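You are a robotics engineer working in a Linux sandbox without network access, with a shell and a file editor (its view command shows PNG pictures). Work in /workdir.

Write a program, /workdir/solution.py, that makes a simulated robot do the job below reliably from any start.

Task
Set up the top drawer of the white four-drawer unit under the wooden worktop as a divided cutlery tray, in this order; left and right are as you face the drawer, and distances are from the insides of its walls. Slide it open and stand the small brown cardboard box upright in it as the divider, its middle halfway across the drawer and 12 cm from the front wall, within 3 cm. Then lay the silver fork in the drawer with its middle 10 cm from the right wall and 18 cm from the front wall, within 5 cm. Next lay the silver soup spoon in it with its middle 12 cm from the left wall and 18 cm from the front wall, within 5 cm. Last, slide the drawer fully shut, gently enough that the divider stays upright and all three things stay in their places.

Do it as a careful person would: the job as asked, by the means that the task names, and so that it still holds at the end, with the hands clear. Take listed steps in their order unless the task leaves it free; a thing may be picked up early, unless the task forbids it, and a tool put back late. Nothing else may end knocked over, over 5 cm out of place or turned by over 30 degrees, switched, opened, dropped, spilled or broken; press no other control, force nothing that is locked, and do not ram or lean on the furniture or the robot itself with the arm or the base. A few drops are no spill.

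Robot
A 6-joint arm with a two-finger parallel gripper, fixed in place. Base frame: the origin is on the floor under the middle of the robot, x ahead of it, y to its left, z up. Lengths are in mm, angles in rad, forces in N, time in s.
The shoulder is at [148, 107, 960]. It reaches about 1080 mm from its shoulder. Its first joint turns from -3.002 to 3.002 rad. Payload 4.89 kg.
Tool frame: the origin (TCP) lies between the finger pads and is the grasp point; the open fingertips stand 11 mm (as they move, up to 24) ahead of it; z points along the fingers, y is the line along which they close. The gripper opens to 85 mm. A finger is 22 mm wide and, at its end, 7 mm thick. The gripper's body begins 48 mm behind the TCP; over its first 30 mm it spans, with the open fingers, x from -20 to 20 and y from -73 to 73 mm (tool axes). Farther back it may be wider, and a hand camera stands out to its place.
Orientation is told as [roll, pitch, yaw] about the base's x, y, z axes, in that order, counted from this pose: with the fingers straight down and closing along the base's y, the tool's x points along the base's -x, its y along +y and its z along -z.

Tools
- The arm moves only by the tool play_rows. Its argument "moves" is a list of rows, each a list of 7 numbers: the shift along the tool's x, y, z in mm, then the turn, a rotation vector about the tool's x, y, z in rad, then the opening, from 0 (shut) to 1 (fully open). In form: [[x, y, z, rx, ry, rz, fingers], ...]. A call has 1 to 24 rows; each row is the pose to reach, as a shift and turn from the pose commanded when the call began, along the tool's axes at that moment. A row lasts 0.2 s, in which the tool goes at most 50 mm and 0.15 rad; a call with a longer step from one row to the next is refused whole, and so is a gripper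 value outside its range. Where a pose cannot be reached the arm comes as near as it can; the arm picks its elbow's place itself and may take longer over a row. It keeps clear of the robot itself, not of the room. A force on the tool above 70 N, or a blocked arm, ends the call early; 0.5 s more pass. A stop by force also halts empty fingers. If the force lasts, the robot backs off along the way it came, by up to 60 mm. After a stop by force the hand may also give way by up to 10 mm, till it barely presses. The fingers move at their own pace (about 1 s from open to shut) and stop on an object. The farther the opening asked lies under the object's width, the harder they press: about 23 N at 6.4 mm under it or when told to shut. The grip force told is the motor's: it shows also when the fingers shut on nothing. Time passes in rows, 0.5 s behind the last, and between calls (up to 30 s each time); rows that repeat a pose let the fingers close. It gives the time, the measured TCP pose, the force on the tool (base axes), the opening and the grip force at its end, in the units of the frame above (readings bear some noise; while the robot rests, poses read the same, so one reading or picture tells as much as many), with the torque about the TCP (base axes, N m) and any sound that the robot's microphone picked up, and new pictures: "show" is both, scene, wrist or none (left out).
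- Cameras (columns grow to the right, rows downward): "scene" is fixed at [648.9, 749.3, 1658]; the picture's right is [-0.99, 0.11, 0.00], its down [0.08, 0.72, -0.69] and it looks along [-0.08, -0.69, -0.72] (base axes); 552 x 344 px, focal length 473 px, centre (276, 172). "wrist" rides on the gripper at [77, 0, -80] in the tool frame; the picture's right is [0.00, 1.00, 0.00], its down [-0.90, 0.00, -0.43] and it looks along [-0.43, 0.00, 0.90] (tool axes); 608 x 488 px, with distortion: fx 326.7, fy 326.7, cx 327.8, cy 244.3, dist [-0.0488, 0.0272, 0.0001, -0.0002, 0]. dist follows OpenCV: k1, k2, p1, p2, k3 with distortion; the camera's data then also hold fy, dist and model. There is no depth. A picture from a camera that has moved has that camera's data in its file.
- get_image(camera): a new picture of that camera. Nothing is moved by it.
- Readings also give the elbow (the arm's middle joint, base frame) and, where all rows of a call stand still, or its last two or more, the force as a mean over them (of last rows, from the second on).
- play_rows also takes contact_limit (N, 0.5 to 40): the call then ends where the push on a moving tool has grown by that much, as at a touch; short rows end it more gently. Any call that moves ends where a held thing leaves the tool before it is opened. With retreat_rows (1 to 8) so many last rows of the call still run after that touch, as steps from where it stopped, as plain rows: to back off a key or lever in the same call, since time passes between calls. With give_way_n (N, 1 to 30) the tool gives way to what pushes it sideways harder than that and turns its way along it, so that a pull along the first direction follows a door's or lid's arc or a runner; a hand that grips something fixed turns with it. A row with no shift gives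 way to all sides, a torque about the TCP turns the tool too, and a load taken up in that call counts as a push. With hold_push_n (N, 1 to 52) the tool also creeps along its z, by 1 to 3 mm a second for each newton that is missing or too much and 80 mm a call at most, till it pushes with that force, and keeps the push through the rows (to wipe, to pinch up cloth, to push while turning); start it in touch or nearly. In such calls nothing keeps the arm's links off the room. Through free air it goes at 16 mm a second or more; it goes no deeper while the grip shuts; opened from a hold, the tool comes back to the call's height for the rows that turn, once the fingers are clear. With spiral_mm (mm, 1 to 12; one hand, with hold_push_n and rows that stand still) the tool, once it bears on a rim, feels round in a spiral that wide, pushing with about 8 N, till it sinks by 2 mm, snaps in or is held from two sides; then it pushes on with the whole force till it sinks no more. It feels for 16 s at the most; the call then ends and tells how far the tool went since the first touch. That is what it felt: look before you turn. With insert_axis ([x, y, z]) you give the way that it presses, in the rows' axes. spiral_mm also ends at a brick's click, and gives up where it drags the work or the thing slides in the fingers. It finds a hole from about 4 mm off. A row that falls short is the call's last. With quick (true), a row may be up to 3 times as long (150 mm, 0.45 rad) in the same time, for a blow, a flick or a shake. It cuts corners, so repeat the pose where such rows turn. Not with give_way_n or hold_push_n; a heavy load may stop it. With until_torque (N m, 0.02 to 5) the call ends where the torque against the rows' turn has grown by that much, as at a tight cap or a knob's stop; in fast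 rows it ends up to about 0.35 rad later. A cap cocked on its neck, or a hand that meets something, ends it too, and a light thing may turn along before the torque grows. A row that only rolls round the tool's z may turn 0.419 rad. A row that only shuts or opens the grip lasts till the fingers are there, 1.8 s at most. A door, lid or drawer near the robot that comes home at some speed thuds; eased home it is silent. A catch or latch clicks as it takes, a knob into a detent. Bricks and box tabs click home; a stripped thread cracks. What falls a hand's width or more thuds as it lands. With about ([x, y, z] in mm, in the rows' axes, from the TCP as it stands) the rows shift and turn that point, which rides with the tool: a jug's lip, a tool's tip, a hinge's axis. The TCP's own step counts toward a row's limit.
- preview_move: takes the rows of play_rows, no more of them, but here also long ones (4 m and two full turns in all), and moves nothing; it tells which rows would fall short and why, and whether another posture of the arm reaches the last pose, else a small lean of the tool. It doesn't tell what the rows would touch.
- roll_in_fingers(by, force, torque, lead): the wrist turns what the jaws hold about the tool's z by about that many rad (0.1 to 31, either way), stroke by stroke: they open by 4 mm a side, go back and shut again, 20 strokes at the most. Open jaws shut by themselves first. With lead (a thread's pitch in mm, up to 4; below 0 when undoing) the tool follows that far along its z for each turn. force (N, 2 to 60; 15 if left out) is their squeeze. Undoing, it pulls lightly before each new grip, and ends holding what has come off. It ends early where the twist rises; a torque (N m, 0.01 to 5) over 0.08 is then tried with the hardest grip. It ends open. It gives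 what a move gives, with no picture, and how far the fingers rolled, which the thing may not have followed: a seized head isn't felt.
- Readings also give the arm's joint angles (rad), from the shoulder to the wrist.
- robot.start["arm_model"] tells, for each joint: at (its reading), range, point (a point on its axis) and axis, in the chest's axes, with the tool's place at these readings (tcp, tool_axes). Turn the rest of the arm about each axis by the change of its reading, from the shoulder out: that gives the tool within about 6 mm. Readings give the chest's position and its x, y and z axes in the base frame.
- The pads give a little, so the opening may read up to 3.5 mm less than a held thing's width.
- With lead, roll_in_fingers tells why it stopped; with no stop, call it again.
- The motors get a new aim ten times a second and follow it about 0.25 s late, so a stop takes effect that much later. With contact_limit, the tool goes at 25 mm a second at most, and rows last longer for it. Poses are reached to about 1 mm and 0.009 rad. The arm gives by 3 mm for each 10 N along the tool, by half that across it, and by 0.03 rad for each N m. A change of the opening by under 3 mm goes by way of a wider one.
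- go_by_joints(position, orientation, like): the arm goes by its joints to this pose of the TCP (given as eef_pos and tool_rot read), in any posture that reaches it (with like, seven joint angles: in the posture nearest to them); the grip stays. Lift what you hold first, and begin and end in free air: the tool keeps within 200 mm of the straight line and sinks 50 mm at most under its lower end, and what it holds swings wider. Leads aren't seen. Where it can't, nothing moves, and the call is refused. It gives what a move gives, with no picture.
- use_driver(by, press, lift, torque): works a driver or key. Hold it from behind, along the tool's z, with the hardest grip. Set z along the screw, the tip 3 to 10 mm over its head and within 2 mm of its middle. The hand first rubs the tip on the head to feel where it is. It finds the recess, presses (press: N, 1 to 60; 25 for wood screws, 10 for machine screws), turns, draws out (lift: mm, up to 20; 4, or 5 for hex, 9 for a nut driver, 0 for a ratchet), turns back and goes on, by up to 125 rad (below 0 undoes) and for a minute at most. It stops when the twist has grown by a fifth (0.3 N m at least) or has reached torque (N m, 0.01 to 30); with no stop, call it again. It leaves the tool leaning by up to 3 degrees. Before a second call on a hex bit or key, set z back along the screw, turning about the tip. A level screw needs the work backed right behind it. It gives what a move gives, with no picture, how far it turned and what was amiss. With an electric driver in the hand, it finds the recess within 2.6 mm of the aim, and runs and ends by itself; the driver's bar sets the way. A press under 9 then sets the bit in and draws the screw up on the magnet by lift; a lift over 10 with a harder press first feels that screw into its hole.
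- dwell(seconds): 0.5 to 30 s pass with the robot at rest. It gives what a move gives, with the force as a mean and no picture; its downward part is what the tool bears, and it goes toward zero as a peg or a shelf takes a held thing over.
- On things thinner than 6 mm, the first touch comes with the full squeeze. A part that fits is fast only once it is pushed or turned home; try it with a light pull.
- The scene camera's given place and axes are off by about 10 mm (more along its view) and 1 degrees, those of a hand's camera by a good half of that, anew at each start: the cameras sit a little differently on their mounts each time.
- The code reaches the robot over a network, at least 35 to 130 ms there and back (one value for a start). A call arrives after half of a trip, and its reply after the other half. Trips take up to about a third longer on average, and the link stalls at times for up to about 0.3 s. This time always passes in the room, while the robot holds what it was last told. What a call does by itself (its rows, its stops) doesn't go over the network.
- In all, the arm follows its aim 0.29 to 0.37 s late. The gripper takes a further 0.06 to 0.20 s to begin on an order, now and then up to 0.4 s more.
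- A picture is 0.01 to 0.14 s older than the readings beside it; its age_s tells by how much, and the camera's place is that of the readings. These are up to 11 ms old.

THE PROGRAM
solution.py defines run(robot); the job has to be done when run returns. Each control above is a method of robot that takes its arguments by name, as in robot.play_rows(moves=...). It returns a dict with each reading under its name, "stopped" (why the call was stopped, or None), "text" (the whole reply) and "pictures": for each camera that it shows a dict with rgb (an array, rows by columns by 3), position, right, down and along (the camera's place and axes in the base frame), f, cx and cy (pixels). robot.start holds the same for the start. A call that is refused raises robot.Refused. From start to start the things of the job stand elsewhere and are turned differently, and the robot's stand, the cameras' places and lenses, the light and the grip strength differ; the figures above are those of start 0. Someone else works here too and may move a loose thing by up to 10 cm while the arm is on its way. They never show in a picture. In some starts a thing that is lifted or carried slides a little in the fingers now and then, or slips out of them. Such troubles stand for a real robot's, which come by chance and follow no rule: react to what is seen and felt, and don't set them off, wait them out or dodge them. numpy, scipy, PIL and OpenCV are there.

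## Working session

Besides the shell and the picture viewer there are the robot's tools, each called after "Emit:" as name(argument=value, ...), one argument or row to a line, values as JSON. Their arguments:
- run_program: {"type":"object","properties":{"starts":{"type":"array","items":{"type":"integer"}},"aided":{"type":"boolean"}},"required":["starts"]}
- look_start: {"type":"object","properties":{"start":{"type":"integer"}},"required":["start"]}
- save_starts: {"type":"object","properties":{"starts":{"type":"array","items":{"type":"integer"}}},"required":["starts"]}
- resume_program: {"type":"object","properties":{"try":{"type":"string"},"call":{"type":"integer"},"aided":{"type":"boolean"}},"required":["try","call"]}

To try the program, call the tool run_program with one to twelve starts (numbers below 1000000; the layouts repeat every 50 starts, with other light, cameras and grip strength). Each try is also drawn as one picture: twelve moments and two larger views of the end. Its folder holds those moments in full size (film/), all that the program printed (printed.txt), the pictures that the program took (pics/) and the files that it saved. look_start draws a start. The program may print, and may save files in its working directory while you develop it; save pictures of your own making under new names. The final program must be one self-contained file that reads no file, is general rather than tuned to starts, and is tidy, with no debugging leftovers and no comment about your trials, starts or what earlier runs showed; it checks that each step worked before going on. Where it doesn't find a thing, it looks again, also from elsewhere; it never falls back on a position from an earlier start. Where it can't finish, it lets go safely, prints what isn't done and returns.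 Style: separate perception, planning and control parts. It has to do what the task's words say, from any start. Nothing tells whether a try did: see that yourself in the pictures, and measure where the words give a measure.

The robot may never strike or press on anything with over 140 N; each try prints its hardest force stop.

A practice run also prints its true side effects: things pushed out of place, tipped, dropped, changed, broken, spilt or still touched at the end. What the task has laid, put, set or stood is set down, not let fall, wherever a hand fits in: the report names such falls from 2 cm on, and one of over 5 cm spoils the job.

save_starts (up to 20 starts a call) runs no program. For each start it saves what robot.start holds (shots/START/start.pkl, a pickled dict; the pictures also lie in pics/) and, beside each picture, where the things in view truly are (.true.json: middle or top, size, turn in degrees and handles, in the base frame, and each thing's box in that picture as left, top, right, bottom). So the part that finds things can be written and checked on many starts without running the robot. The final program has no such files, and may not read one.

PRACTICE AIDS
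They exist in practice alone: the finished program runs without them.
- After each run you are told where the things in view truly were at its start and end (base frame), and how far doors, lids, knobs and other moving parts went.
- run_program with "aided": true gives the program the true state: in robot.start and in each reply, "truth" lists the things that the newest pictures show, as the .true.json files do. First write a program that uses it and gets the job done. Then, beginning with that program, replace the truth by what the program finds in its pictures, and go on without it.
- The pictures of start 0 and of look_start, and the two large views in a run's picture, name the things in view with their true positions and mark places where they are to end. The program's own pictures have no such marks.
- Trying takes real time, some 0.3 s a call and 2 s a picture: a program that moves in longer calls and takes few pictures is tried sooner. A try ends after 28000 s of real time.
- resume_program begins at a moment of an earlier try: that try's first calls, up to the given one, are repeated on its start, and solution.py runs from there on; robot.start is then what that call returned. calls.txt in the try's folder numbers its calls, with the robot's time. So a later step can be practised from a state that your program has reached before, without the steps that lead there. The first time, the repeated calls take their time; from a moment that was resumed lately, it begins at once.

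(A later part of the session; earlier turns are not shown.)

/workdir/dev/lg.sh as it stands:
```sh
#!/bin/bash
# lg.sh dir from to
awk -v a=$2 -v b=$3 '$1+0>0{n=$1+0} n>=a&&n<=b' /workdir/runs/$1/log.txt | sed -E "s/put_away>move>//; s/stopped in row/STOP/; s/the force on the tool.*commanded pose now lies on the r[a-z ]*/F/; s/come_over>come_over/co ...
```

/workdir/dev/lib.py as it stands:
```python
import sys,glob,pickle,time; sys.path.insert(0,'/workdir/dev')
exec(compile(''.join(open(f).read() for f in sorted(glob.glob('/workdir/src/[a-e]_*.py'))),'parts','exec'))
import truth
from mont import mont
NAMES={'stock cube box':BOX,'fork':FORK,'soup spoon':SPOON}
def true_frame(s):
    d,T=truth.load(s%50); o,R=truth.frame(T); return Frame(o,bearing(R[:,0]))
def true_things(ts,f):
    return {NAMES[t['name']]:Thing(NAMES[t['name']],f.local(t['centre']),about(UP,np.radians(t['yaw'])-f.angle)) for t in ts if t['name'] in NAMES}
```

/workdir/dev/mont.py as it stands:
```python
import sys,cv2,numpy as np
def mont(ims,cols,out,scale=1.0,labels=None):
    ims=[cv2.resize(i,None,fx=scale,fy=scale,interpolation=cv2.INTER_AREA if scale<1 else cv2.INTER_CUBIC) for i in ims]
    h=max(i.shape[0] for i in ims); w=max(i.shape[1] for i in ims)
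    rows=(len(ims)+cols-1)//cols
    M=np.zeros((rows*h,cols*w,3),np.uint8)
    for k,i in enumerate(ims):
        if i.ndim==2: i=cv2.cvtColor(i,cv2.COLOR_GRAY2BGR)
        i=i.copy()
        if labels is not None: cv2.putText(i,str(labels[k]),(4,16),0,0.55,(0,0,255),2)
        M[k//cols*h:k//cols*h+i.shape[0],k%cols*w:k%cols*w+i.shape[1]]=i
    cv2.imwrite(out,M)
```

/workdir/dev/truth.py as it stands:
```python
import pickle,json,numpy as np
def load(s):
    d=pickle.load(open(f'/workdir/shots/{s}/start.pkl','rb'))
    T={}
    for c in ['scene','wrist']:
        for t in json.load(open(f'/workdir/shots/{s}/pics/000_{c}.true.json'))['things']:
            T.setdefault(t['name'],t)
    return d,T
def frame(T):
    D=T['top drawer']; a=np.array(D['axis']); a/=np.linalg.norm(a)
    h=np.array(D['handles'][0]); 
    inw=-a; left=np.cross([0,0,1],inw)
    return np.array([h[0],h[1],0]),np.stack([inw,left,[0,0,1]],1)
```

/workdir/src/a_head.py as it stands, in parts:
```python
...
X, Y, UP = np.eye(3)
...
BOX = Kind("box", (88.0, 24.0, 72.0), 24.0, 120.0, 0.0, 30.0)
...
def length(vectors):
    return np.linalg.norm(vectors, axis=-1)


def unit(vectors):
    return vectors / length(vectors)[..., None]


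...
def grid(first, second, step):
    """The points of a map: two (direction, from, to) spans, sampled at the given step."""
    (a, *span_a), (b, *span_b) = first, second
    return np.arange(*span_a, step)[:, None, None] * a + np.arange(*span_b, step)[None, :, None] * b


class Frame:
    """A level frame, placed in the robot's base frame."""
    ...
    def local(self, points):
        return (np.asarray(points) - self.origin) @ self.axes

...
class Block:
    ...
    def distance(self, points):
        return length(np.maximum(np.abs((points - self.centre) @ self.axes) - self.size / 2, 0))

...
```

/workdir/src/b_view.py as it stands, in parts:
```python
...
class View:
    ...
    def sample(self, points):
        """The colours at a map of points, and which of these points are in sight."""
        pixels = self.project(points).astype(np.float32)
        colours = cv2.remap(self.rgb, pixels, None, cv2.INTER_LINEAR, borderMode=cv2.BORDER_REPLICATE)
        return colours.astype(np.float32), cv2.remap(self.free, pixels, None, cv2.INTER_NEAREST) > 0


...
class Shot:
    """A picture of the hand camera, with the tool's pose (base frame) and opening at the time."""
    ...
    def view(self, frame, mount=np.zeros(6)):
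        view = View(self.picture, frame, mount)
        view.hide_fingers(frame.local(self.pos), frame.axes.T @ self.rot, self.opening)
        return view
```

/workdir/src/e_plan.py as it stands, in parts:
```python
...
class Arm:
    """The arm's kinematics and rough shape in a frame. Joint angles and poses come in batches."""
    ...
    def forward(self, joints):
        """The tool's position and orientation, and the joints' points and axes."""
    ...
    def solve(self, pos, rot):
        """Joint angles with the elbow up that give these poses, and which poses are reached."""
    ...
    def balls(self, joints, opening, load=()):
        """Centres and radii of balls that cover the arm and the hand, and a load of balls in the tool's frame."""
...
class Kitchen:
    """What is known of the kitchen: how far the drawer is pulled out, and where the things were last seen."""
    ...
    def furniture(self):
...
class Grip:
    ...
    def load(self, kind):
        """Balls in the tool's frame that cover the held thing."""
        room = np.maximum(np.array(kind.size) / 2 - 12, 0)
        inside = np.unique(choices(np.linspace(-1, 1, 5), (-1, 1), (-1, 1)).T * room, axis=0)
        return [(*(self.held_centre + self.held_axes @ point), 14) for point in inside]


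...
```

```bash
cd /workdir; grep -h FRAME runs/011_*/log.txt | grep -v "mount \[0.0, 0.0, 0.0"; F='s/stock -?[0-9.]+ [-0-9.]+ 79[0-9.]+ -?[0-9]+ 0//; s/fork -?[0-9.]+ [-0-9.]+ 770.0 -?[0-9]+ 0//'; echo 8; dev/lg.sh 011_start8 100 137 | grep -v "SEEN\|shot"; echo 16;  dev/lg.sh 011_start16 101 110 | grep -v "SEEN\|shot"; echo 27; dev/lg.sh 011_start27 15 25 | grep -v "SEEN\|shot"; echo 36; dev/lg.sh 011_start36 32 48 | grep -v SEEN | sed -E 's/ fork.*//'; echo 49; dev/lg.sh 011_start49 28 62 | grep -v SEEN | sed -E 's/ fork.*//'
```

```text
FRAME error [1.3, 3.6, 0.0] 0.07 mount [5.4, -7.2, 0.7] [0.33, -0.31, -0.1]
FRAME error [0.4, 26.0, 0.0] -0.06 mount [0.8, -0.2, 5.2] [-0.02, 0.31, 0.81]
FRAME error [1.5, 2.2, 0.0] 0.03 mount [2.6, 4.1, 9.5] [-0.37, -0.26, -0.16]
FRAME error [1.4, 15.3, 0.0] 0.08 mount [0.3, 2.7, -5.0] [0.34, 0.28, 0.3]
FRAME error [0.7, 1.8, 0.0] 0.06 mount [2.9, -2.5, -3.3] [0.24, -0.34, -0.43]
FRAME error [0.4, 29.3, 0.0] -0.09 mount [4.5, -1.1, -0.6] [0.26, -0.09, 0.24]
FRAME error [0.9, 0.9, 0.0] -0.06 mount [0.1, -2.8, -1.6] [-0.03, -0.41, -0.57]
FRAME error [0.7, 2.8, 0.0] 0.04 mount [5.3, 3.6, 15.6] [0.35, -0.27, 0.01]
FRAME error [0.6, 2.2, 0.0] 0.1 mount [-2.0, -4.2, 2.1] [0.0, -0.3, 0.67]
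FRAME error [0.9, 3.4, 0.0] -0.05 mount [-1.0, 2.7, 11.6] [-0.28, -0.26, -0.16]
FRAME error [0.4, 29.1, 0.0] 0.06 mount [2.6, 1.9, -7.5] [0.35, -0.39, 0.36]
FRAME error [0.7, 20.9, 0.0] 0.21 mount [2.2, 4.7, 1.1] [0.61, -0.31, -0.09]
8
100 203.1 shut>stroke 1  pos -370.1 -2.1 798.2 F 1.1 -0.0 3.2 w 11.7 ff 38.0  hardest press of base trunk or arm so far: 42 N
101 208.7 shut>stroke 24  pos -89.9 -2.7 798.0 F -3.3 -1.8 3.8 w 11.7 ff 38.2  hardest press of base trunk or arm so far: 42 N
102 210.8 shut>stroke 6  pos -18.9 -3.2 798.1 F -0.2 -8.1 3.4 w 11.7 ff 37.8  hardest press of base trunk or arm so far: 42 N
103 213.4 shut>stroke 15 9 pos -7.4 -3.0 797.9 F -3.3 -5.3 3.6 w 11.7 ff 38.2 STOP 10: Fheard: click hardest press of base trunk or arm so far: 42 N
104 215.4 shut 1  pos -7.5 -3.1 797.9 F 0.8 0.1 -0.7 w 44.1 ff 0.1  hardest press of base trunk or arm so far: 42 N
105 217.4 shut 6  pos -64.8 -2.0 819.8 F -0.1 -0.6 0.2 w 44.1 ff 0.1  hardest press of base trunk or arm so far: 42 N
106 219.3 shut>travel 1  pos -61.6 0.2 814.6 F -0.5 -0.4 0.2 w 44.1 ff 0.0  hardest press of base trunk or arm so far: 42 N
108 222.7 shut>stroke 12 3.0 pos -7.0 0.6 796.8 F -0.2 0.2 -0.1 w 44.1 ff 0.0  hardest press of base trunk or arm so far: 42 N
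109 224.5 shut>stroke 1  pos -6.7 0.8 797.6 F 2.2 -0.6 2.2 w 11.5 ff 37.9  hardest press of base trunk or arm so far: 42 N
110 225.8 shut>stroke 2  pos -17.6 1.0 797.7 F 8.1 2.3 2.0 w 11.5 ff 38.2  hardest press of base trunk or arm so far: 42 N
111 228.4 shut>stroke 15 9 pos -6.5 0.9 797.8 F 0.7 0.3 4.6 w 11.5 ff 37.3 STOP 10: Fheard: click hardest press of base trunk or arm so far: 42 N
112 230.5 shut 1  pos -6.5 0.9 797.8 F -1.0 0.3 1.0 w 44.1 ff 0.0  hardest press of base trunk or arm so far: 42 N
113 232.5 shut 6  pos -61.6 -0.5 816.2 F 0.8 0.2 0.6 w 44.1 ff 0.0  hardest press of base trunk or arm so far: 42 N
114 234.3 shut>travel 1  pos -63.0 0.2 817.1 F -0.8 0.7 -0.3 w 44.1 ff 0.0  hardest press of base trunk or arm so far: 42 N
116 237.9 shut>stroke 13 3.0 pos -7.4 -0.3 796.5 F 0.2 -0.1 -0.3 w 44.1 ff 0.0  hardest press of base trunk or arm so far: 42 N
117 239.7 shut>stroke 1  pos -6.8 0.0 797.7 F 4.1 0.6 2.3 w 11.5 ff 37.8  hardest press of base trunk or arm so far: 42 N
118 240.9 shut>stroke 2  pos -18.6 -0.4 797.6 F 7.0 -2.6 -0.4 w 11.5 ff 38.3  hardest press of base trunk or arm so far: 42 N
119 243.6 shut>stroke 15 9 pos -6.8 -0.3 797.5 F -0.6 -3.0 2.5 w 11.5 ff 37.0 STOP 10: Fheard: click hardest press of base trunk or arm so far: 42 N
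120 246.0 shut 1  pos -6.8 -0.3 797.6 F -0.1 1.1 0.2 w 44.1 ff 0.0  hardest press of base trunk or arm so far: 42 N
121 248.0 shut 6  pos -62.3 0.4 818.1 F 0.2 -0.8 0.0 w 44.1 ff 0.1  hardest press of base trunk or arm so far: 42 N
122 249.7 shut>travel 1  pos -62.2 -0.6 815.6 F -0.1 -0.1 -1.0 w 44.1 ff 0.2  hardest press of base trunk or arm so far: 42 N
124 253.1 shut>stroke 12 3.0 pos -8.0 0.3 795.3 F -0.1 -0.3 -0.8 w 44.1 ff 0.1  hardest press of base trunk or arm so far: 42 N
125 254.7 shut>stroke 1  pos -7.2 0.2 797.9 F 2.4 0.4 3.8 w 11.4 ff 37.9  hardest press of base trunk or arm so far: 42 N
126 255.9 shut>stroke 2  pos -18.6 0.3 798.0 F 6.9 0.4 2.8 w 11.4 ff 38.2  hardest press of base trunk or arm so far: 42 N
127 258.6 shut>stroke 15 9 pos -7.4 0.2 798.0 F -0.1 -0.9 0.0 w 11.4 ff 37.4 STOP 10: Fheard: click hardest press of base trunk or arm so far: 42 N
128 260.2 shut 1  pos -7.4 0.2 798.0 F -0.1 -0.6 -0.4 w 44.3 ff 0.0  hardest press of base trunk or arm so far: 42 N
129 262.3 shut 6  pos -62.9 -0.3 818.9 F -0.1 0.2 -0.1 w 44.3 ff 0.1  hardest press of base trunk or arm so far: 42 N
130 264.0 shut>travel 1  pos -63.2 0.9 816.0 F -0.2 0.1 1.1 w 44.3 ff 0.0  hardest press of base trunk or arm so far: 42 N
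132 267.6 shut>stroke 13 3.0 pos -6.8 -0.0 795.6 F 0.4 -0.8 -0.3 w 44.3 ff 0.1  hardest press of base trunk or arm so far: 42 N
133 269.4 shut>stroke 1  pos -6.1 0.1 797.6 F 1.1 0.9 4.6 w 11.7 ff 37.9  hardest press of base trunk or arm so far: 42 N
134 270.7 shut>stroke 2  pos -18.2 0.2 797.5 F 8.3 -0.1 2.8 w 11.7 ff 37.5  hardest press of base trunk or arm so far: 42 N
135 273.5 shut>stroke 16 9 pos -6.0 0.2 797.5 F -0.3 0.8 4.0 w 11.7 ff 37.8 STOP 11: Fheard: click hardest press of base trunk or arm so far: 42 N
136 274.9 shut 1  pos -6.2 -0.3 795.7 F -0.8 -0.2 0.0 w 44.0 ff 0.1  hardest press of base trunk or arm so far: 42 N
137 276.9 shut 6  pos -63.5 -0.7 816.3 F -0.8 -0.4 -0.7 w 44.0 ff 0.2  hardest press of base trunk or arm so far: 42 N
cpu 15
16
102 207.0 shut>stroke 13 3.0 pos -323.9 0.1 860.7 F -0.6 0.9 0.8 w 50.1 ff 0.0  
103 208.6 shut>stroke 1  pos -324.0 -0.1 860.6 F 0.6 0.8 -0.1 w 18.1 ff 36.5  
104 213.6 shut>stroke 21  pos -77.3 0.1 860.6 F -2.8 -1.1 -0.2 w 18.1 ff 36.9  
105 215.5 shut 1  pos -77.1 0.1 860.6 F -0.4 -0.0 -0.1 w 49.6 ff 0.0  
106 217.3 shut 5  pos -77.2 -1.4 922.5 F -0.1 0.7 0.4 w 49.6 ff 0.1  
107 221.3 shut>travel 13  pos -155.2 -6.7 854.4 F -2.1 10.5 6.2 w 49.6 ff 9.9 STOP 13: the held thing left the tool 
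cpu 13
27
15 32.4 open>travel 6  pos -54.3 -16.2 815.6 F -0.7 1.0 0.7 w 44.4 ff 0.1  
17 35.8 open>stroke 13 3.0 pos -0.1 1.1 796.3 F 0.2 -0.5 0.2 w 44.4 ff 0.0  
18 37.4 open>stroke 1  pos -0.3 0.9 795.6 F -0.7 0.2 0.3 w 11.8 ff 22.4  
19 42.9 open>stroke 24  pos -285.1 1.5 795.6 F 2.3 4.8 3.8 w 11.8 ff 22.4  
20 44.4 open>stroke 7  pos -330.5 1.7 795.4 F 4.2 6.6 2.6 w 11.8 ff 22.8  "out of reach approached as far as the arm can: row 4 row 4: the arm would meet the robots body; short by 4.0 mm and 0.0 rad"
21 46.3 open 1  pos -330.5 1.8 795.4 F 0.1 0.4 -0.1 w 44.3 ff 0.1  
22 47.4 open 5  pos -330.5 1.8 795.4 F 0.3 -0.1 0.6 w 44.3 ff 0.0  "out of reach approached as far as the arm can: row 1 row 1: the arm would meet the robots body; short by 14.0 mm and 0.0 rad"
cpu 6
36
32 75.5 open_drawer>look_at>travel 11  pos -211.0 20.0 1104.2 F 0.6 -0.3 0.0 w 85.3 ff 0.1  
33 shot 10 wrist open_drawer>look_at stock 89.2 -60.1 946.0 -90 0
34 79.5 come_over>travel 12  pos 86.9 -62.3 1065.0 F -0.2 -0.3 -0.7 w 58.2 ff 0.1  
35 shot 11 wrist come_over stock 89.2 -60.1 946.0 -90 0
  PLAN box lean0 roll0 skew0 w58 pick 89.2 -60.1 965.0 place -180.5 0.0 815.0 goal -180.5 0.0 796.0
36 82.7 take 12 3.0 pos 90.4 -60.6 1010.3 F -0.1 1.1 0.6 w 58.2 ff 0.0  
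37 shot 12 wrist take stock 89.2 -60.1 946.0 -90 0
38 85.5 take 10 3.0 pos 89.4 -57.7 965.3 F -0.3 -0.4 -0.6 w 58.2 ff 0.1  
39 shot 13 wrist take stock 89.2 -60.1 946.0 -90 0
40 87.2 take 1  pos 89.4 -57.8 965.5 F -0.9 -0.4 -0.6 w 23.3 ff 24.0  
41 88.9 take 5  pos 89.4 -61.4 1009.2 F 0.3 -0.6 -1.3 w 23.3 ff 24.2  
42 shot 14 wrist take stock 87.2 -63.1 953.0 -90 3
43 92.7 carry>travel 15  pos -181.3 1.9 1007.8 F 0.3 0.4 -0.6 w 23.3 ff 23.8  
44 shot 15 wrist carry stock -182.7 3.1 951.0 180 2
45 97.8 set_down 24 3.0 pos -180.3 0.3 909.4 F 0.6 -0.6 0.6 w 0.0 ff 19.7 STOP 22: the held thing left the tool 
46 99.1 put_away>let_go 1  pos -180.4 0.3 909.2 F -1.0 0.7 0.3 w 24.0 ff 0.0  
47 100.8 put_away>let_go 5  pos -181.7 0.9 969.3 F 0.4 0.5 -0.3 w 24.0 ff 0.1  
48 106.7 put_away>search>look_at>travel 24  pos 83.9 -121.5 1149.0 F 0.2 -0.4 0.3 w 85.1 ff 0.0  
49
28 66.4 take 12 3.0 pos 98.5 -113.0 1010.8 F -0.5 -0.7 -0.2 w 58.7 ff 0.1  
29 shot 10 wrist take stock 99.2 -108.9 946.0 -90 0
30 69.3 take 10 3.0 pos 100.6 -108.4 964.4 F -0.1 -0.3 0.0 w 58.7 ff 0.0  
31 shot 11 wrist take stock 99.2 -108.9 946.0 -90 0
32 71.0 take 1  pos 100.6 -108.6 964.7 F 0.9 0.4 -0.4 w 23.4 ff 42.2  
33 72.8 take 5  pos 99.8 -112.1 1010.2 F 0.3 0.0 -1.3 w 23.4 ff 41.8  
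34 shot 12 wrist take stock 100.2 -112.9 992.0 -90 0
35 74.9 carry>travel 15  pos 19.0 -61.9 1019.0 F 0.1 -0.7 -1.9 w 0.0 ff 30.4 STOP 7: the held thing left the tool 
36 76.5 put_away>let_go 1  pos 20.8 -61.9 1020.6 F -0.2 0.3 -0.8 w 23.9 ff 0.1  
37 80.5 put_away>search>look_at>travel 15  pos 119.5 -163.4 1184.9 F 0.7 0.5 0.2 w 85.1 ff 0.1  
38 shot 13 wrist put_away>search>look_at stock 91.2 -106.9 946.0 -86 0
39 83.9 come_over>travel 11  pos 90.6 -107.3 1063.3 F -0.2 -0.5 0.0 w 57.9 ff 0.2  
40 shot 14 wrist come_over stock 91.2 -106.9 946.0 -86 0
  PLAN box lean0 roll0 skew0 w58 pick 91.2 -106.9 965.0 place -182.0 0.0 815.0 goal -182.0 0.0 796.0
41 87.1 take 11 3.0 pos 91.8 -107.2 1011.7 F -0.2 1.1 0.7 w 57.9 ff 0.0  
42 shot 15 wrist take stock 91.2 -106.9 946.0 -86 0
43 90.0 take 10 3.0 pos 91.2 -106.6 964.6 F -0.2 -0.2 0.2 w 57.9 ff 0.1  
44 shot 16 wrist take stock 91.2 -106.9 946.0 -86 0
45 91.8 take 1  pos 91.3 -106.5 965.1 F 1.1 0.5 0.7 w 23.7 ff 41.8  
46 93.6 take 5  pos 90.6 -107.2 1009.8 F 0.7 -0.1 -0.7 w 23.7 ff 41.8  
47 shot 17 wrist take stock 90.2 -107.9 991.0 -86 0
48 97.6 carry>travel 15  pos -181.8 -1.0 1010.2 F 0.9 0.2 -1.0 w 23.1 ff 0.7  heard: thud
49 shot 18 wrist carry stock -171.9 -0.2 795.0 0 0
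50 98.7 set_down 24 3.0 pos -181.8 -1.2 1007.9 F 0.3 0.8 -0.5 w 0.3 ff 23.7 STOP 2: the held thing left the tool 
51 100.0 put_away>let_go 1  pos -181.9 -1.3 1008.0 F 0.4 0.1 -0.7 w 24.1 ff 0.1  
52 101.8 put_away>let_go 5  pos -181.6 -1.5 1068.3 F -0.1 -0.2 -0.4 w 24.1 ff 0.0  
53 107.7 put_away>search>look_at>travel 24  pos 110.8 -154.1 1181.7 F 0.3 1.0 -0.7 w 85.1 ff 0.1  
54 108.6 put_away>search>look_at>travel 1  pos 116.4 -163.8 1184.1 F 1.6 0.1 -0.8 w 85.1 ff 0.1  
55 shot 19 wrist put_away>search>look_at stock -171.9 -0.2 795.0 0 0
56 114.7 come_over>travel 24  pos -155.6 -4.9 923.1 F -0.3 -0.1 0.5 w 58.4 ff 0.1  
57 115.6 come_over>travel 1  pos -171.7 -0.2 914.9 F 0.2 -0.2 -0.5 w 58.4 ff 0.1  
58 shot 20 wrist come_over stock -171.9 -0.2 795.0 0 0
  PLAN box lean0 roll0 skew0 w58 pick -171.9 -0.2 815.0 place -182.0 0.0 815.0 goal -182.0 0.0 796.0
59 118.7 take 11 3.0 pos -172.6 2.1 860.4 F 0.6 -1.2 0.5 w 58.4 ff 0.0  
60 shot 21 wrist take stock -171.9 -0.2 795.0 0 0
61 121.6 take 10 3.0 pos -172.6 -1.0 814.9 F 0.3 0.2 -0.4 w 58.4 ff 0.1  
62 shot 22 wrist take stock -171.9 -0.2 795.0 0 0
```

```bash
cd /workdir; for s in 5 30 43 20; do echo == $s; dev/lg.sh 011_start$s 50 160 | grep -v SEEN | grep "PLAN\|take\|STOP.*held\|search.*wrist\|wrist.*search" | grep -v "take [0-9]* 3.0" | sed -E 's/stock -?[0-9.]+ [-0-9.]+ 79[0-9.]+ -?[0-9]+ 0//; s/fork -?[0-9.]+ [-0-9.]+ 770.0 -?[0-9]+ 0//; s/ F [-0-9. ]+ w/ w/; s/ place.*//' | awk '/PLAN spoon/{p=1} p' | grep -v check_tray | head -42; done
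```

```text
== 5
  PLAN spoon lean49 roll0 skew24 w57 pick 228.6 -230.6 934.0
70 shot 24 wrist take   soup  231.3 -241.2 919.0 80 0
72 147.2 take 9 2.5 pos 228.4 -229.2 931.1 w 57.3 ff 0.2 STOP 9: F
73 148.2 take 1  pos 229.0 -230.5 935.0 w 57.3 ff 0.1  
74 shot 25 wrist take   soup  231.3 -241.2 919.0 80 0
75 150.2 take 1  pos 228.9 -230.3 936.4 w 4.1 ff 28.0  
80 shot 26 wrist put_away>search>look_at   soup  232.3 -237.3 919.0 81 4
  PLAN spoon lean49 roll0 skew24 w57 pick 229.4 -226.7 934.0
84 shot 28 wrist take   soup  232.3 -237.3 919.0 81 4
86 173.2 take 9 2.5 pos 229.5 -225.3 931.2 w 56.8 ff 0.0 STOP 8: F
87 174.1 take 1  pos 229.1 -226.6 935.0 w 56.8 ff 0.0  
88 shot 29 wrist take   soup  232.3 -237.3 919.0 81 4
89 176.3 take 1  pos 229.0 -226.5 936.4 w 3.9 ff 27.8  
94 shot 30 wrist put_away>search>look_at   soup  233.3 -236.3 919.0 88 17
  PLAN spoon lean30 roll0 skew48 w85 pick 230.0 -249.6 936.3
98 shot 32 wrist take   soup  233.3 -236.3 919.0 88 17
100 199.8 take 13 2.5 pos 229.1 -249.1 924.8 w 85.3 ff 0.3 STOP 13: F
101 200.7 take 1  pos 230.5 -248.9 936.7 w 85.3 ff 0.2  
102 shot 33 wrist take   soup  233.3 -236.3 919.0 88 17
103 202.9 take 1  pos 230.7 -248.9 938.0 w 3.2 ff 26.9  
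108 shot 34 wrist put_away>search>look_at   soup  227.3 -233.2 919.0 110 17
  PLAN spoon lean38 roll0 skew0 w43 pick 219.6 -212.2 935.7
112 shot 36 wrist take   soup  227.3 -233.2 919.0 110 17
114 225.1 take 8 2.5 pos 218.7 -210.8 934.2 w 42.7 ff 0.4 STOP 8: F
115 226.1 take 1  pos 219.0 -212.4 937.3 w 42.7 ff 0.1  
116 shot 37 wrist take   soup  227.3 -233.2 919.0 110 17
117 227.9 take 1  pos 219.4 -212.6 936.8 w 6.4 ff 31.2  
118 229.6 take 5  pos 215.0 -197.8 981.2 w 6.4 ff 31.4  
119 shot 38 wrist take   soup  221.3 -219.2 964.0 111 11
129 shot 41 wrist put_away>search>look_at   soup  -123.4 103.1 769.0 -179 17
== 30
  PLAN spoon lean44 roll0 skew48 w85 pick 161.3 -248.1 934.9
69 shot 24 wrist take   soup  167.4 -241.8 919.0 94 0
71 140.3 take 12 2.5 pos 161.3 -248.0 925.5 w 85.2 ff 0.2 STOP 11: F
72 141.2 take 1  pos 160.9 -248.1 936.6 w 85.2 ff 0.0  
73 shot 25 wrist take   soup  167.4 -241.8 919.0 94 0
74 143.4 take 1  pos 160.7 -248.0 937.3 w 2.0 ff 29.0  
79 shot 26 wrist put_away>search>look_at   soup  164.4 -238.8 919.0 70 13
  PLAN spoon lean30 roll0 skew48 w85 pick 160.9 -240.2 936.3
83 shot 28 wrist take   soup  164.4 -238.8 919.0 70 13
85 165.8 take 13 2.5 pos 161.1 -240.5 924.9 w 84.9 ff 0.1 STOP 12: F
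86 166.7 take 1  pos 160.7 -239.5 937.3 w 84.9 ff 0.1  
87 shot 29 wrist take   soup  164.4 -238.8 919.0 70 13
88 169.0 take 1  pos 160.8 -239.6 937.3 w 2.4 ff 29.0  
93 shot 30 wrist put_away>search>look_at   soup  165.4 -237.8 919.0 50 13
  PLAN spoon lean30 roll0 skew24 w57 pick 162.0 -239.5 936.3
97 shot 32 wrist take   soup  165.4 -237.8 919.0 50 13
99 191.1 take 10 2.5 pos 162.2 -240.1 932.7 w 57.0 ff 0.1 STOP 9: F
100 192.0 take 1  pos 162.1 -238.0 937.7 w 57.0 ff 0.1  
101 shot 33 wrist take   soup  165.4 -237.8 919.0 50 13
102 193.9 take 1  pos 162.1 -238.1 937.5 w 2.5 ff 28.8  
107 shot 34 wrist put_away>search>look_at   soup  164.4 -236.8 919.0 52 13
  PLAN spoon lean30 roll0 skew24 w57 pick 161.1 -238.6 936.3
111 shot 36 wrist take   soup  164.4 -236.8 919.0 52 13
113 215.9 take 10 2.5 pos 160.9 -238.5 932.3 w 57.3 ff 0.0 STOP 9: F
114 216.7 take 1  pos 161.5 -239.5 937.3 w 57.3 ff 0.0  
115 shot 37 wrist take   soup  164.4 -236.8 919.0 52 13
116 218.6 take 1  pos 161.5 -239.1 937.7 w 2.2 ff 29.2  
121 shot 38 wrist put_away>search>look_at   soup  167.4 -237.8 919.0 56 13
  PLAN spoon lean30 roll0 skew24 w57 pick 155.3 -253.1 936.3
125 shot 40 wrist take   soup  167.4 -237.8 919.0 56 13
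127 240.7 take 10 2.5 pos 155.0 -254.7 932.4 w 57.4 ff 0.1 STOP 9: F
128 241.5 take 1  pos 155.4 -253.3 937.7 w 57.4 ff 0.1  
129 shot 41 wrist take   soup  167.4 -237.8 919.0 56 13
130 243.5 take 1  pos 155.3 -253.3 938.3 w 8.5 ff 34.8  
131 245.1 take 5  pos 145.1 -258.9 980.4 w 8.5 ff 34.3  
132 shot 42 wrist take   soup  161.4 -246.8 962.0 36 23
142 shot 45 wrist put_away>search>look_at   soup  -122.0 105.9 769.0 5 17
== 43
  PLAN spoon lean38 roll0 skew60 w85 pick 363.1 -254.4 935.7
70 shot 24 wrist take   soup  370.0 -235.7 919.0 86 0
72 147.0 take 13 2.5 pos 362.6 -254.3 925.1 w 85.2 ff 0.1 STOP 12: F
73 148.0 take 1  pos 362.6 -254.3 936.0 w 85.2 ff 0.1  
74 shot 25 wrist take   soup  370.0 -235.7 919.0 86 0
75 150.7 take 1  pos 362.6 -254.9 937.2 w 2.6 ff 16.3  
81 shot 26 wrist put_away>search>look_at   soup  380.0 -236.7 919.0 50 13
  PLAN spoon lean38 roll0 skew24 w57 pick 363.9 -251.7 935.7
86 shot 28 wrist take   soup  380.0 -236.7 919.0 50 13
88 178.5 take 9 2.5 pos 363.9 -252.5 931.9 w 57.4 ff 0.1 STOP 9: F
89 179.5 take 1  pos 364.2 -251.2 936.8 w 57.4 ff 0.1  
90 shot 29 wrist take   soup  380.0 -236.7 919.0 50 13
91 181.4 take 1  pos 364.1 -251.2 937.9 w 8.1 ff 20.6  
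92 183.2 take 5  pos 349.9 -258.7 978.5 w 8.1 ff 20.9  
93 shot 30 wrist take   soup  369.0 -247.7 961.0 31 26
104 shot 33 wrist put_away>search>look_at   soup  -122.4 106.2 769.0 6 17
== 20
  PLAN spoon lean30 roll0 skew0 w43 pick 100.8 -321.5 936.3
102 shot 35 wrist take   soup  102.8 -318.3 919.0 -122 0
104 203.7 take 9 2.5 pos 100.9 -323.1 934.6 w 43.0 ff 0.0 STOP 8: F
105 204.7 take 1  pos 101.0 -321.9 937.5 w 43.0 ff 0.1  
106 shot 36 wrist take   soup  102.8 -318.3 919.0 -122 0
107 206.3 take 1  pos 101.0 -321.9 937.3 w 7.3 ff 41.7  
108 208.0 take 5  pos 93.2 -331.4 981.6 w 7.3 ff 41.7  
109 shot 37 wrist take   soup  95.7 -328.2 964.0 -122 0
114 221.2 set_down 13 3.0 pos -124.7 104.8 860.6 w 0.0 ff 33.7 STOP 1: the held thing left the tool 
118 shot 39 wrist put_away>search>look_at   soup  -117.2 106.2 769.0 -178 13
  PLAN spoon lean0 roll0 skew0 w43 pick -117.2 106.2 784.0
122 shot 41 wrist take   soup  -117.2 106.2 769.0 -178 13
124 244.2 take 9 2.5 pos -117.5 106.0 781.8 w 43.6 ff 0.1 STOP 8: F
125 245.1 take 1  pos -116.5 107.1 784.5 w 43.6 ff 0.2  
126 shot 42 wrist take   soup  -117.2 106.2 769.0 -178 13
127 246.9 take 1  pos -116.5 107.0 784.5 w 7.5 ff 42.1  
128 251.7 take 20  pos -117.2 105.2 979.2 w 7.5 ff 41.3  
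129 shot 43 wrist take   soup  -117.2 106.2 964.0 -179 11
139 shot 46 wrist put_away>search>look_at   soup  -122.2 104.1 769.0 178 13
```

```bash
cd /workdir
grep -c hardest runs/011_*/log.txt; n=$(grep -m1 hardest runs/011_start8/log.txt | cut -d' ' -f1); dev/lg.sh 011_start8 $((n-8)) $((n+6)) | grep -v SEEN; dev/lg.sh 011_start8 14 24 | grep -v "SEEN\|shot"; dev/lg.sh 011_start8 96 100 | grep -v "SEEN\|shot"
cat >> dev/lib.py <<'E'
def load_run(name):
    s=int(name.split('start')[1]); out=pickle.load(open(f'/workdir/runs/{name}/shots.pkl','rb'))
    for r in out:
        r['pic']['rgb']=cv2.imdecode(r['pic'].pop('png'),1); r['shot']=Shot(r['pic'],*r['pose'],r['width']); r['run']=name; r['start']=s
        r['frame']=Frame(*r['frame'])
    return out
def bgr(rgb): return np.ascontiguousarray(np.clip(rgb,0,255).astype(np.uint8)[...,::-1])
E
cd dev; python - <<'E'
from lib import *
R=load_run('011_start36'); 
ims=[bgr(R[k]['pic']['rgb']) for k in (3,13,14,15,17,18)]
mont(ims,3,'../view/a.png',1.0,[3,13,14,15,17,18])
E
```

```text
runs/011_start0/log.txt:0
runs/011_start16/log.txt:0
runs/011_start2/log.txt:0
runs/011_start20/log.txt:0
runs/011_start27/log.txt:0
runs/011_start28/log.txt:0
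runs/011_start30/log.txt:0
runs/011_start36/log.txt:0
runs/011_start43/log.txt:0
runs/011_start49/log.txt:0
runs/011_start5/log.txt:0
runs/011_start8/log.txt:59
54 shot 18 wrist take stock -181.1 -0.1 795.0 180 0 fork 141.3 -13.9 921.0 -86 0 soup  72.3 -306.4 919.0 -175 0
55 115.1 take 1  pos 137.2 -35.1 937.5 F -0.1 -0.6 3.4 w 10.8 ff 37.6  
56 116.9 take 5  pos 128.9 -46.2 978.7 F 0.4 -0.4 -0.2 w 7.0 ff 37.6  
57 shot 19 wrist take stock -181.1 -0.1 795.0 180 0 fork 141.2 -33.7 960.0 -134 1 soup  72.3 -306.4 919.0 -175 0
58 120.7 carry>travel 14  pos -145.4 -123.7 982.6 F 0.1 0.6 -0.2 w 7.0 ff 37.3  
59 shot 20 wrist carry stock -181.1 -0.1 795.0 180 0 fork -128.5 -124.0 964.0 180 1 soup  72.3 -306.4 919.0 -175 0
60 126.5 set_down 24 3.0 pos -144.0 -124.1 863.8 F -0.6 0.6 -0.6 w 7.0 ff 37.8  
61 130.1 set_down 14 3.0 pos -144.0 -123.3 796.3 F -0.8 0.0 -0.3 w 7.0 ff 37.5  
62 132.3 set_down 12 2.5 pos -142.1 -124.2 789.0 F 0.3 -0.0 0.6 w 7.0 ff 37.7 STOP 8: Fthe forearm leant on something up to 44 N hardest press of base trunk or arm so far: 42 N
63 shot 21 wrist set_down stock -175.5 -0.1 795.0 180 0 fork -124.3 -124.0 770.0 180 0 soup  72.3 -306.4 919.0 -175 0
64 134.1 set_down 1  pos -142.1 -124.2 789.0 F 0.5 -0.8 0.2 w 32.6 ff 0.0  hardest press of base trunk or arm so far: 42 N
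65 136.3 set_down 7  pos -142.5 -122.6 884.4 F 0.1 -0.0 -0.5 w 32.6 ff 0.0  hardest press of base trunk or arm so far: 42 N
66 139.7 put_away>search>look_at>travel 11  pos -94.8 -140.9 968.3 F -0.6 0.6 0.4 w 84.8 ff 0.0  hardest press of base trunk or arm so far: 42 N
67 shot 22 wrist put_away>search>look_at stock -175.5 -0.1 795.0 180 0 fork -124.3 -124.0 770.0 180 0 soup  72.3 -306.4 919.0 -175 0
68 142.9 come_over>travel 10  pos 54.6 -308.3 1034.8 F 0.1 -0.6 -0.3 w 43.8 ff 0.0  hardest press of base trunk or arm so far: 42 N
15 34.1 open_drawer>look_at>travel 2  pos -79.9 0.9 860.9 F 0.2 0.6 0.1 w 85.4 ff 0.1  
17 38.9 open>travel 15  pos -57.0 -2.6 812.8 F -0.1 0.6 0.1 w 44.3 ff 0.0  
19 42.3 open>stroke 12 3.0 pos -0.3 0.4 797.2 F 1.1 0.1 -0.7 w 44.3 ff 0.0  
20 44.1 open>stroke 1  pos -0.8 0.3 795.7 F -3.0 -0.3 0.2 w 11.8 ff 38.0  
21 49.7 open>stroke 24  pos -287.0 1.1 795.8 F 4.2 5.7 -0.6 w 11.8 ff 38.3  
22 52.0 open>stroke 7  pos -369.7 1.5 795.7 F 3.6 8.3 0.6 w 11.8 ff 38.8  
23 54.0 open 1  pos -369.9 1.5 795.7 F -0.1 0.0 0.5 w 43.7 ff 0.0  
24 56.0 open 6  pos -427.4 -1.3 815.6 F 0.4 -0.3 -0.1 w 43.7 ff 0.0  
96 195.1 shut>travel 24  pos -258.2 75.0 920.2 F 0.4 0.3 0.5 w 44.7 ff 0.2  hardest press of base trunk or arm so far: 42 N
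97 197.9 shut>travel 10  pos -423.5 2.9 816.5 F 1.1 0.6 -0.8 w 44.7 ff 0.1  hardest press of base trunk or arm so far: 42 N
99 201.3 shut>stroke 12 3.0 pos -370.3 -2.0 797.4 F 0.4 0.3 0.2 w 44.7 ff 0.0  hardest press of base trunk or arm so far: 42 N
100 203.1 shut>stroke 1  pos -370.1 -2.1 798.2 F 1.1 -0.0 3.2 w 11.7 ff 38.0  hardest press of base trunk or arm so far: 42 N
```

View /workdir/view/a.png

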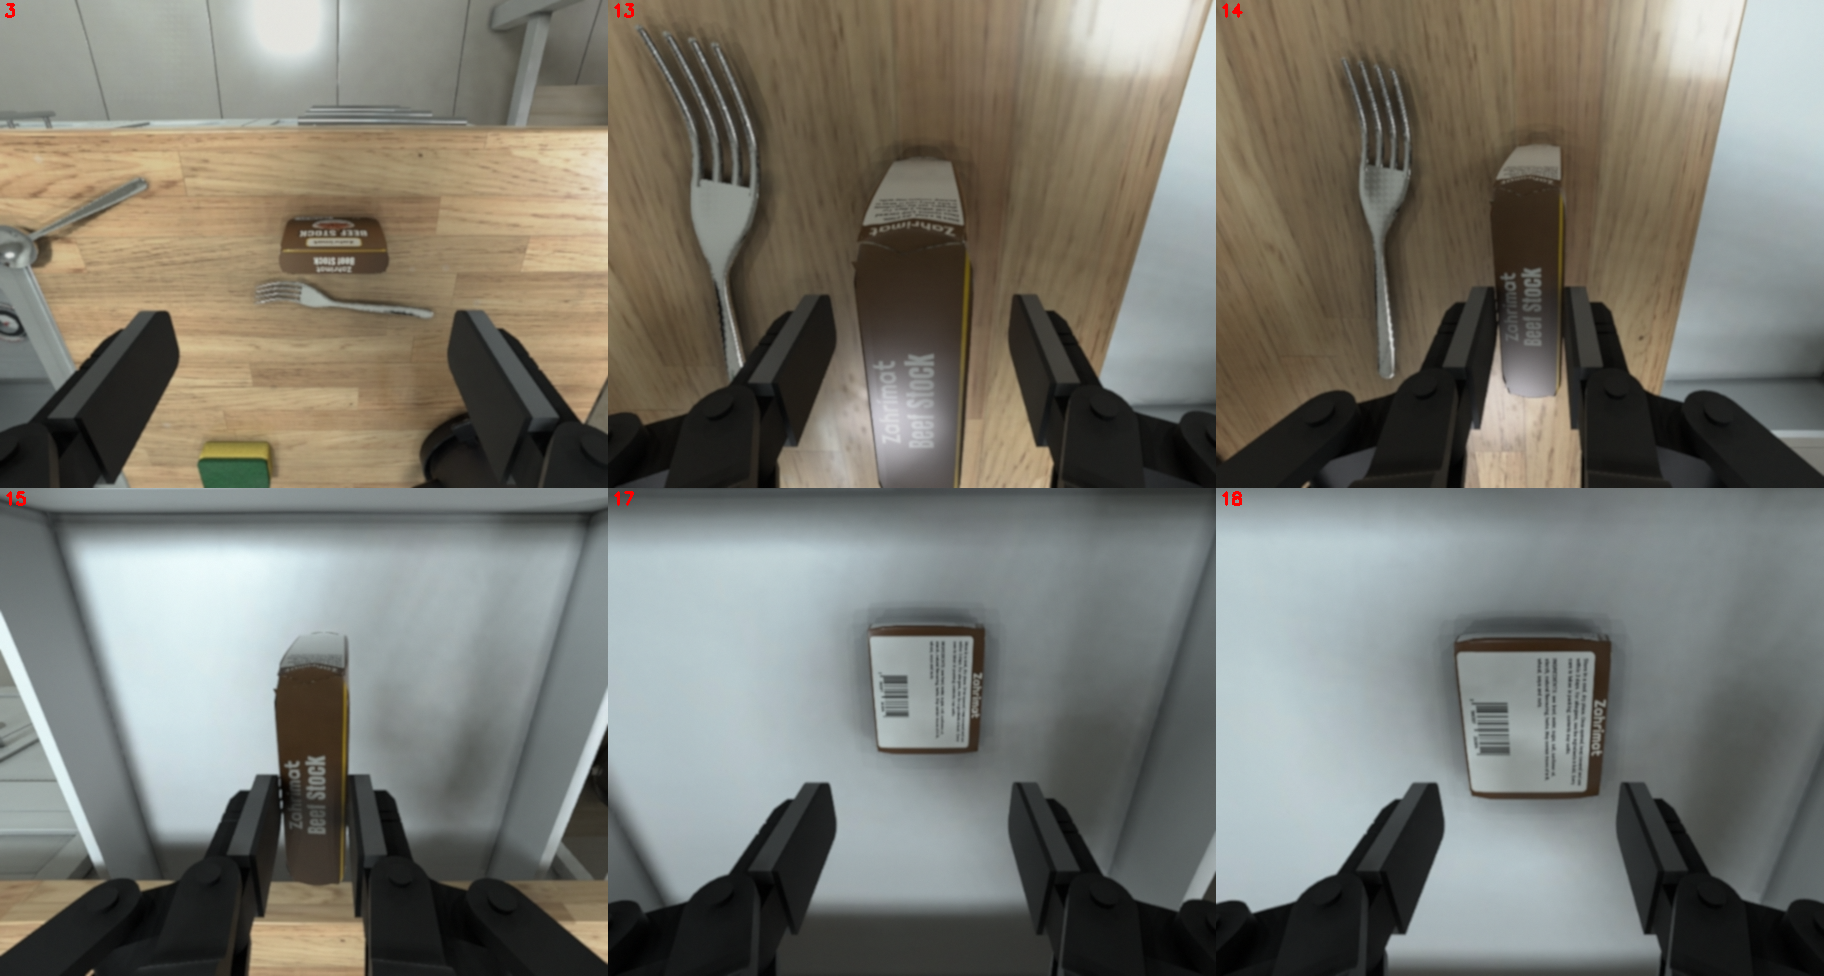

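```bash
cd /workdir/dev; python - <<'E'
from lib import *
np.set_printoptions(precision=0,suppress=True,linewidth=200)
R=load_run('011_start8'); r=R[21]; f=true_frame(8); d,_=truth.load(8); A=Arm(d,f)
pos,rot=f.local(r['pose'][0]),f.axes.T@r['pose'][1]
q,ok=A.solve(pos[None],rot[None]); c,rad=A.balls(q,7.0); 
print(np.degrees(q), A.forward(q)[2][0], A.forward(q)[3][0][3]*100)
b=Kitchen(364).furniture()[8]; print((b.distance(c)-rad)[0])
R=load_run('011_start27'); r=R[-1]; f=true_frame(27); d,_=truth.load(27); A=Arm(d,f)
pos,rot=f.local(r['pose'][0]),f.axes.T@r['pose'][1]
for x in (-325,):
    q,ok=A.solve(np.array([[x,1.7,795.4]]),rot[None]); c,rad=A.balls(q,12.0); P=A.forward(q)[2][0]
    print(np.degrees(q)); print((P-A.shoulder)); print(c[0,3]-A.shoulder); print([(b.distance(c)-rad)[0] for b in A.stand])
# faces
acc={}
import os
for run in sorted(os.listdir('../runs')):
    if not run.startswith('011'): continue
    for r in load_run(run):
        if r['cam']!='wrist' or not r['mount'].any(): continue
        f=true_frame(r['start']); ts=[t for t in r['truth'] if t['name']=='stock cube box' and t['tilt']==0]
        if not ts: continue
        t=true_things(ts,f)[BOX]; v=r['shot'].view(f,r['mount'])
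        for name,n,a,b in [('y+',Y,(X,-50,50),(UP,-42,42)),('y-',-Y,(X,-50,50),(UP,-42,42)),('x+',X,(Y,-18,18),(UP,-42,42)),('x-',-X,(Y,-18,18),(UP,-42,42)),('top',UP,(X,-50,50),(Y,-18,18))]:
            cen=t.centre+t.axes@(n*np.array(BOX.size)/2); dv=v.position-cen; cs=unit(dv)@(t.axes@n)
            if cs<0.4: continue
            rgb,seen=v.sample(cen+grid(a,b,0.25)@t.axes.T)
            if seen.mean()>0.97: acc.setdefault(name,[]).append((cs/length(dv),np.swapaxes(rgb,0,1)[::-1]))
ims=[];lab=[]
for k,l in acc.items():
    l.sort(key=lambda a:-a[0]); ims.append(bgr(np.median([i for _,i in l[:7]],0))); lab.append(f'{k} {len(l)}')
mont(ims,5,'../view/a.png',1.0,lab)
E
```

```text
[[-46.  45. 106. 190.  89.  -1.]] [[-860. -249.  960.]
 [-857. -111.  960.]
 [-560. -247. 1261.]
 [-371. -251.  917.]
 [-369. -124.  917.]
 [-229. -125.  901.]] [  -2. -100.    0.]
[ 77.  46.  35.  52. 119.  36.  36.  28. 169. 178. 150. 124. 169. 178. 150. 124. 384. 292. 194.  96.   7.   5.]
[[-106.   25.  146.  115.   37.  -56.]]
[[   0.    0.    0.]
 [ 133.  -38.    0.]
 [ -42. -172.  386.]
 [ -59. -231.   -1.]
 [  63. -266.   -1.]
 [ 138. -294. -117.]]
[  48. -320.  -84.]
[array([ 67.,  47.,  55.,  67., 116.,  60.,  42.,  34., 174., 179., 151., 124., 167., 173., 139., 106., 471., 380., 283., 187.,  98., 105.]), array([ 94.,  90., 104., 108., 163.,  44.,  41.,  56., 162., 171., 147., 129., 158., 167., 140., 121., 192., 105.,  26.,  19.,  19.,  54.])]
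```

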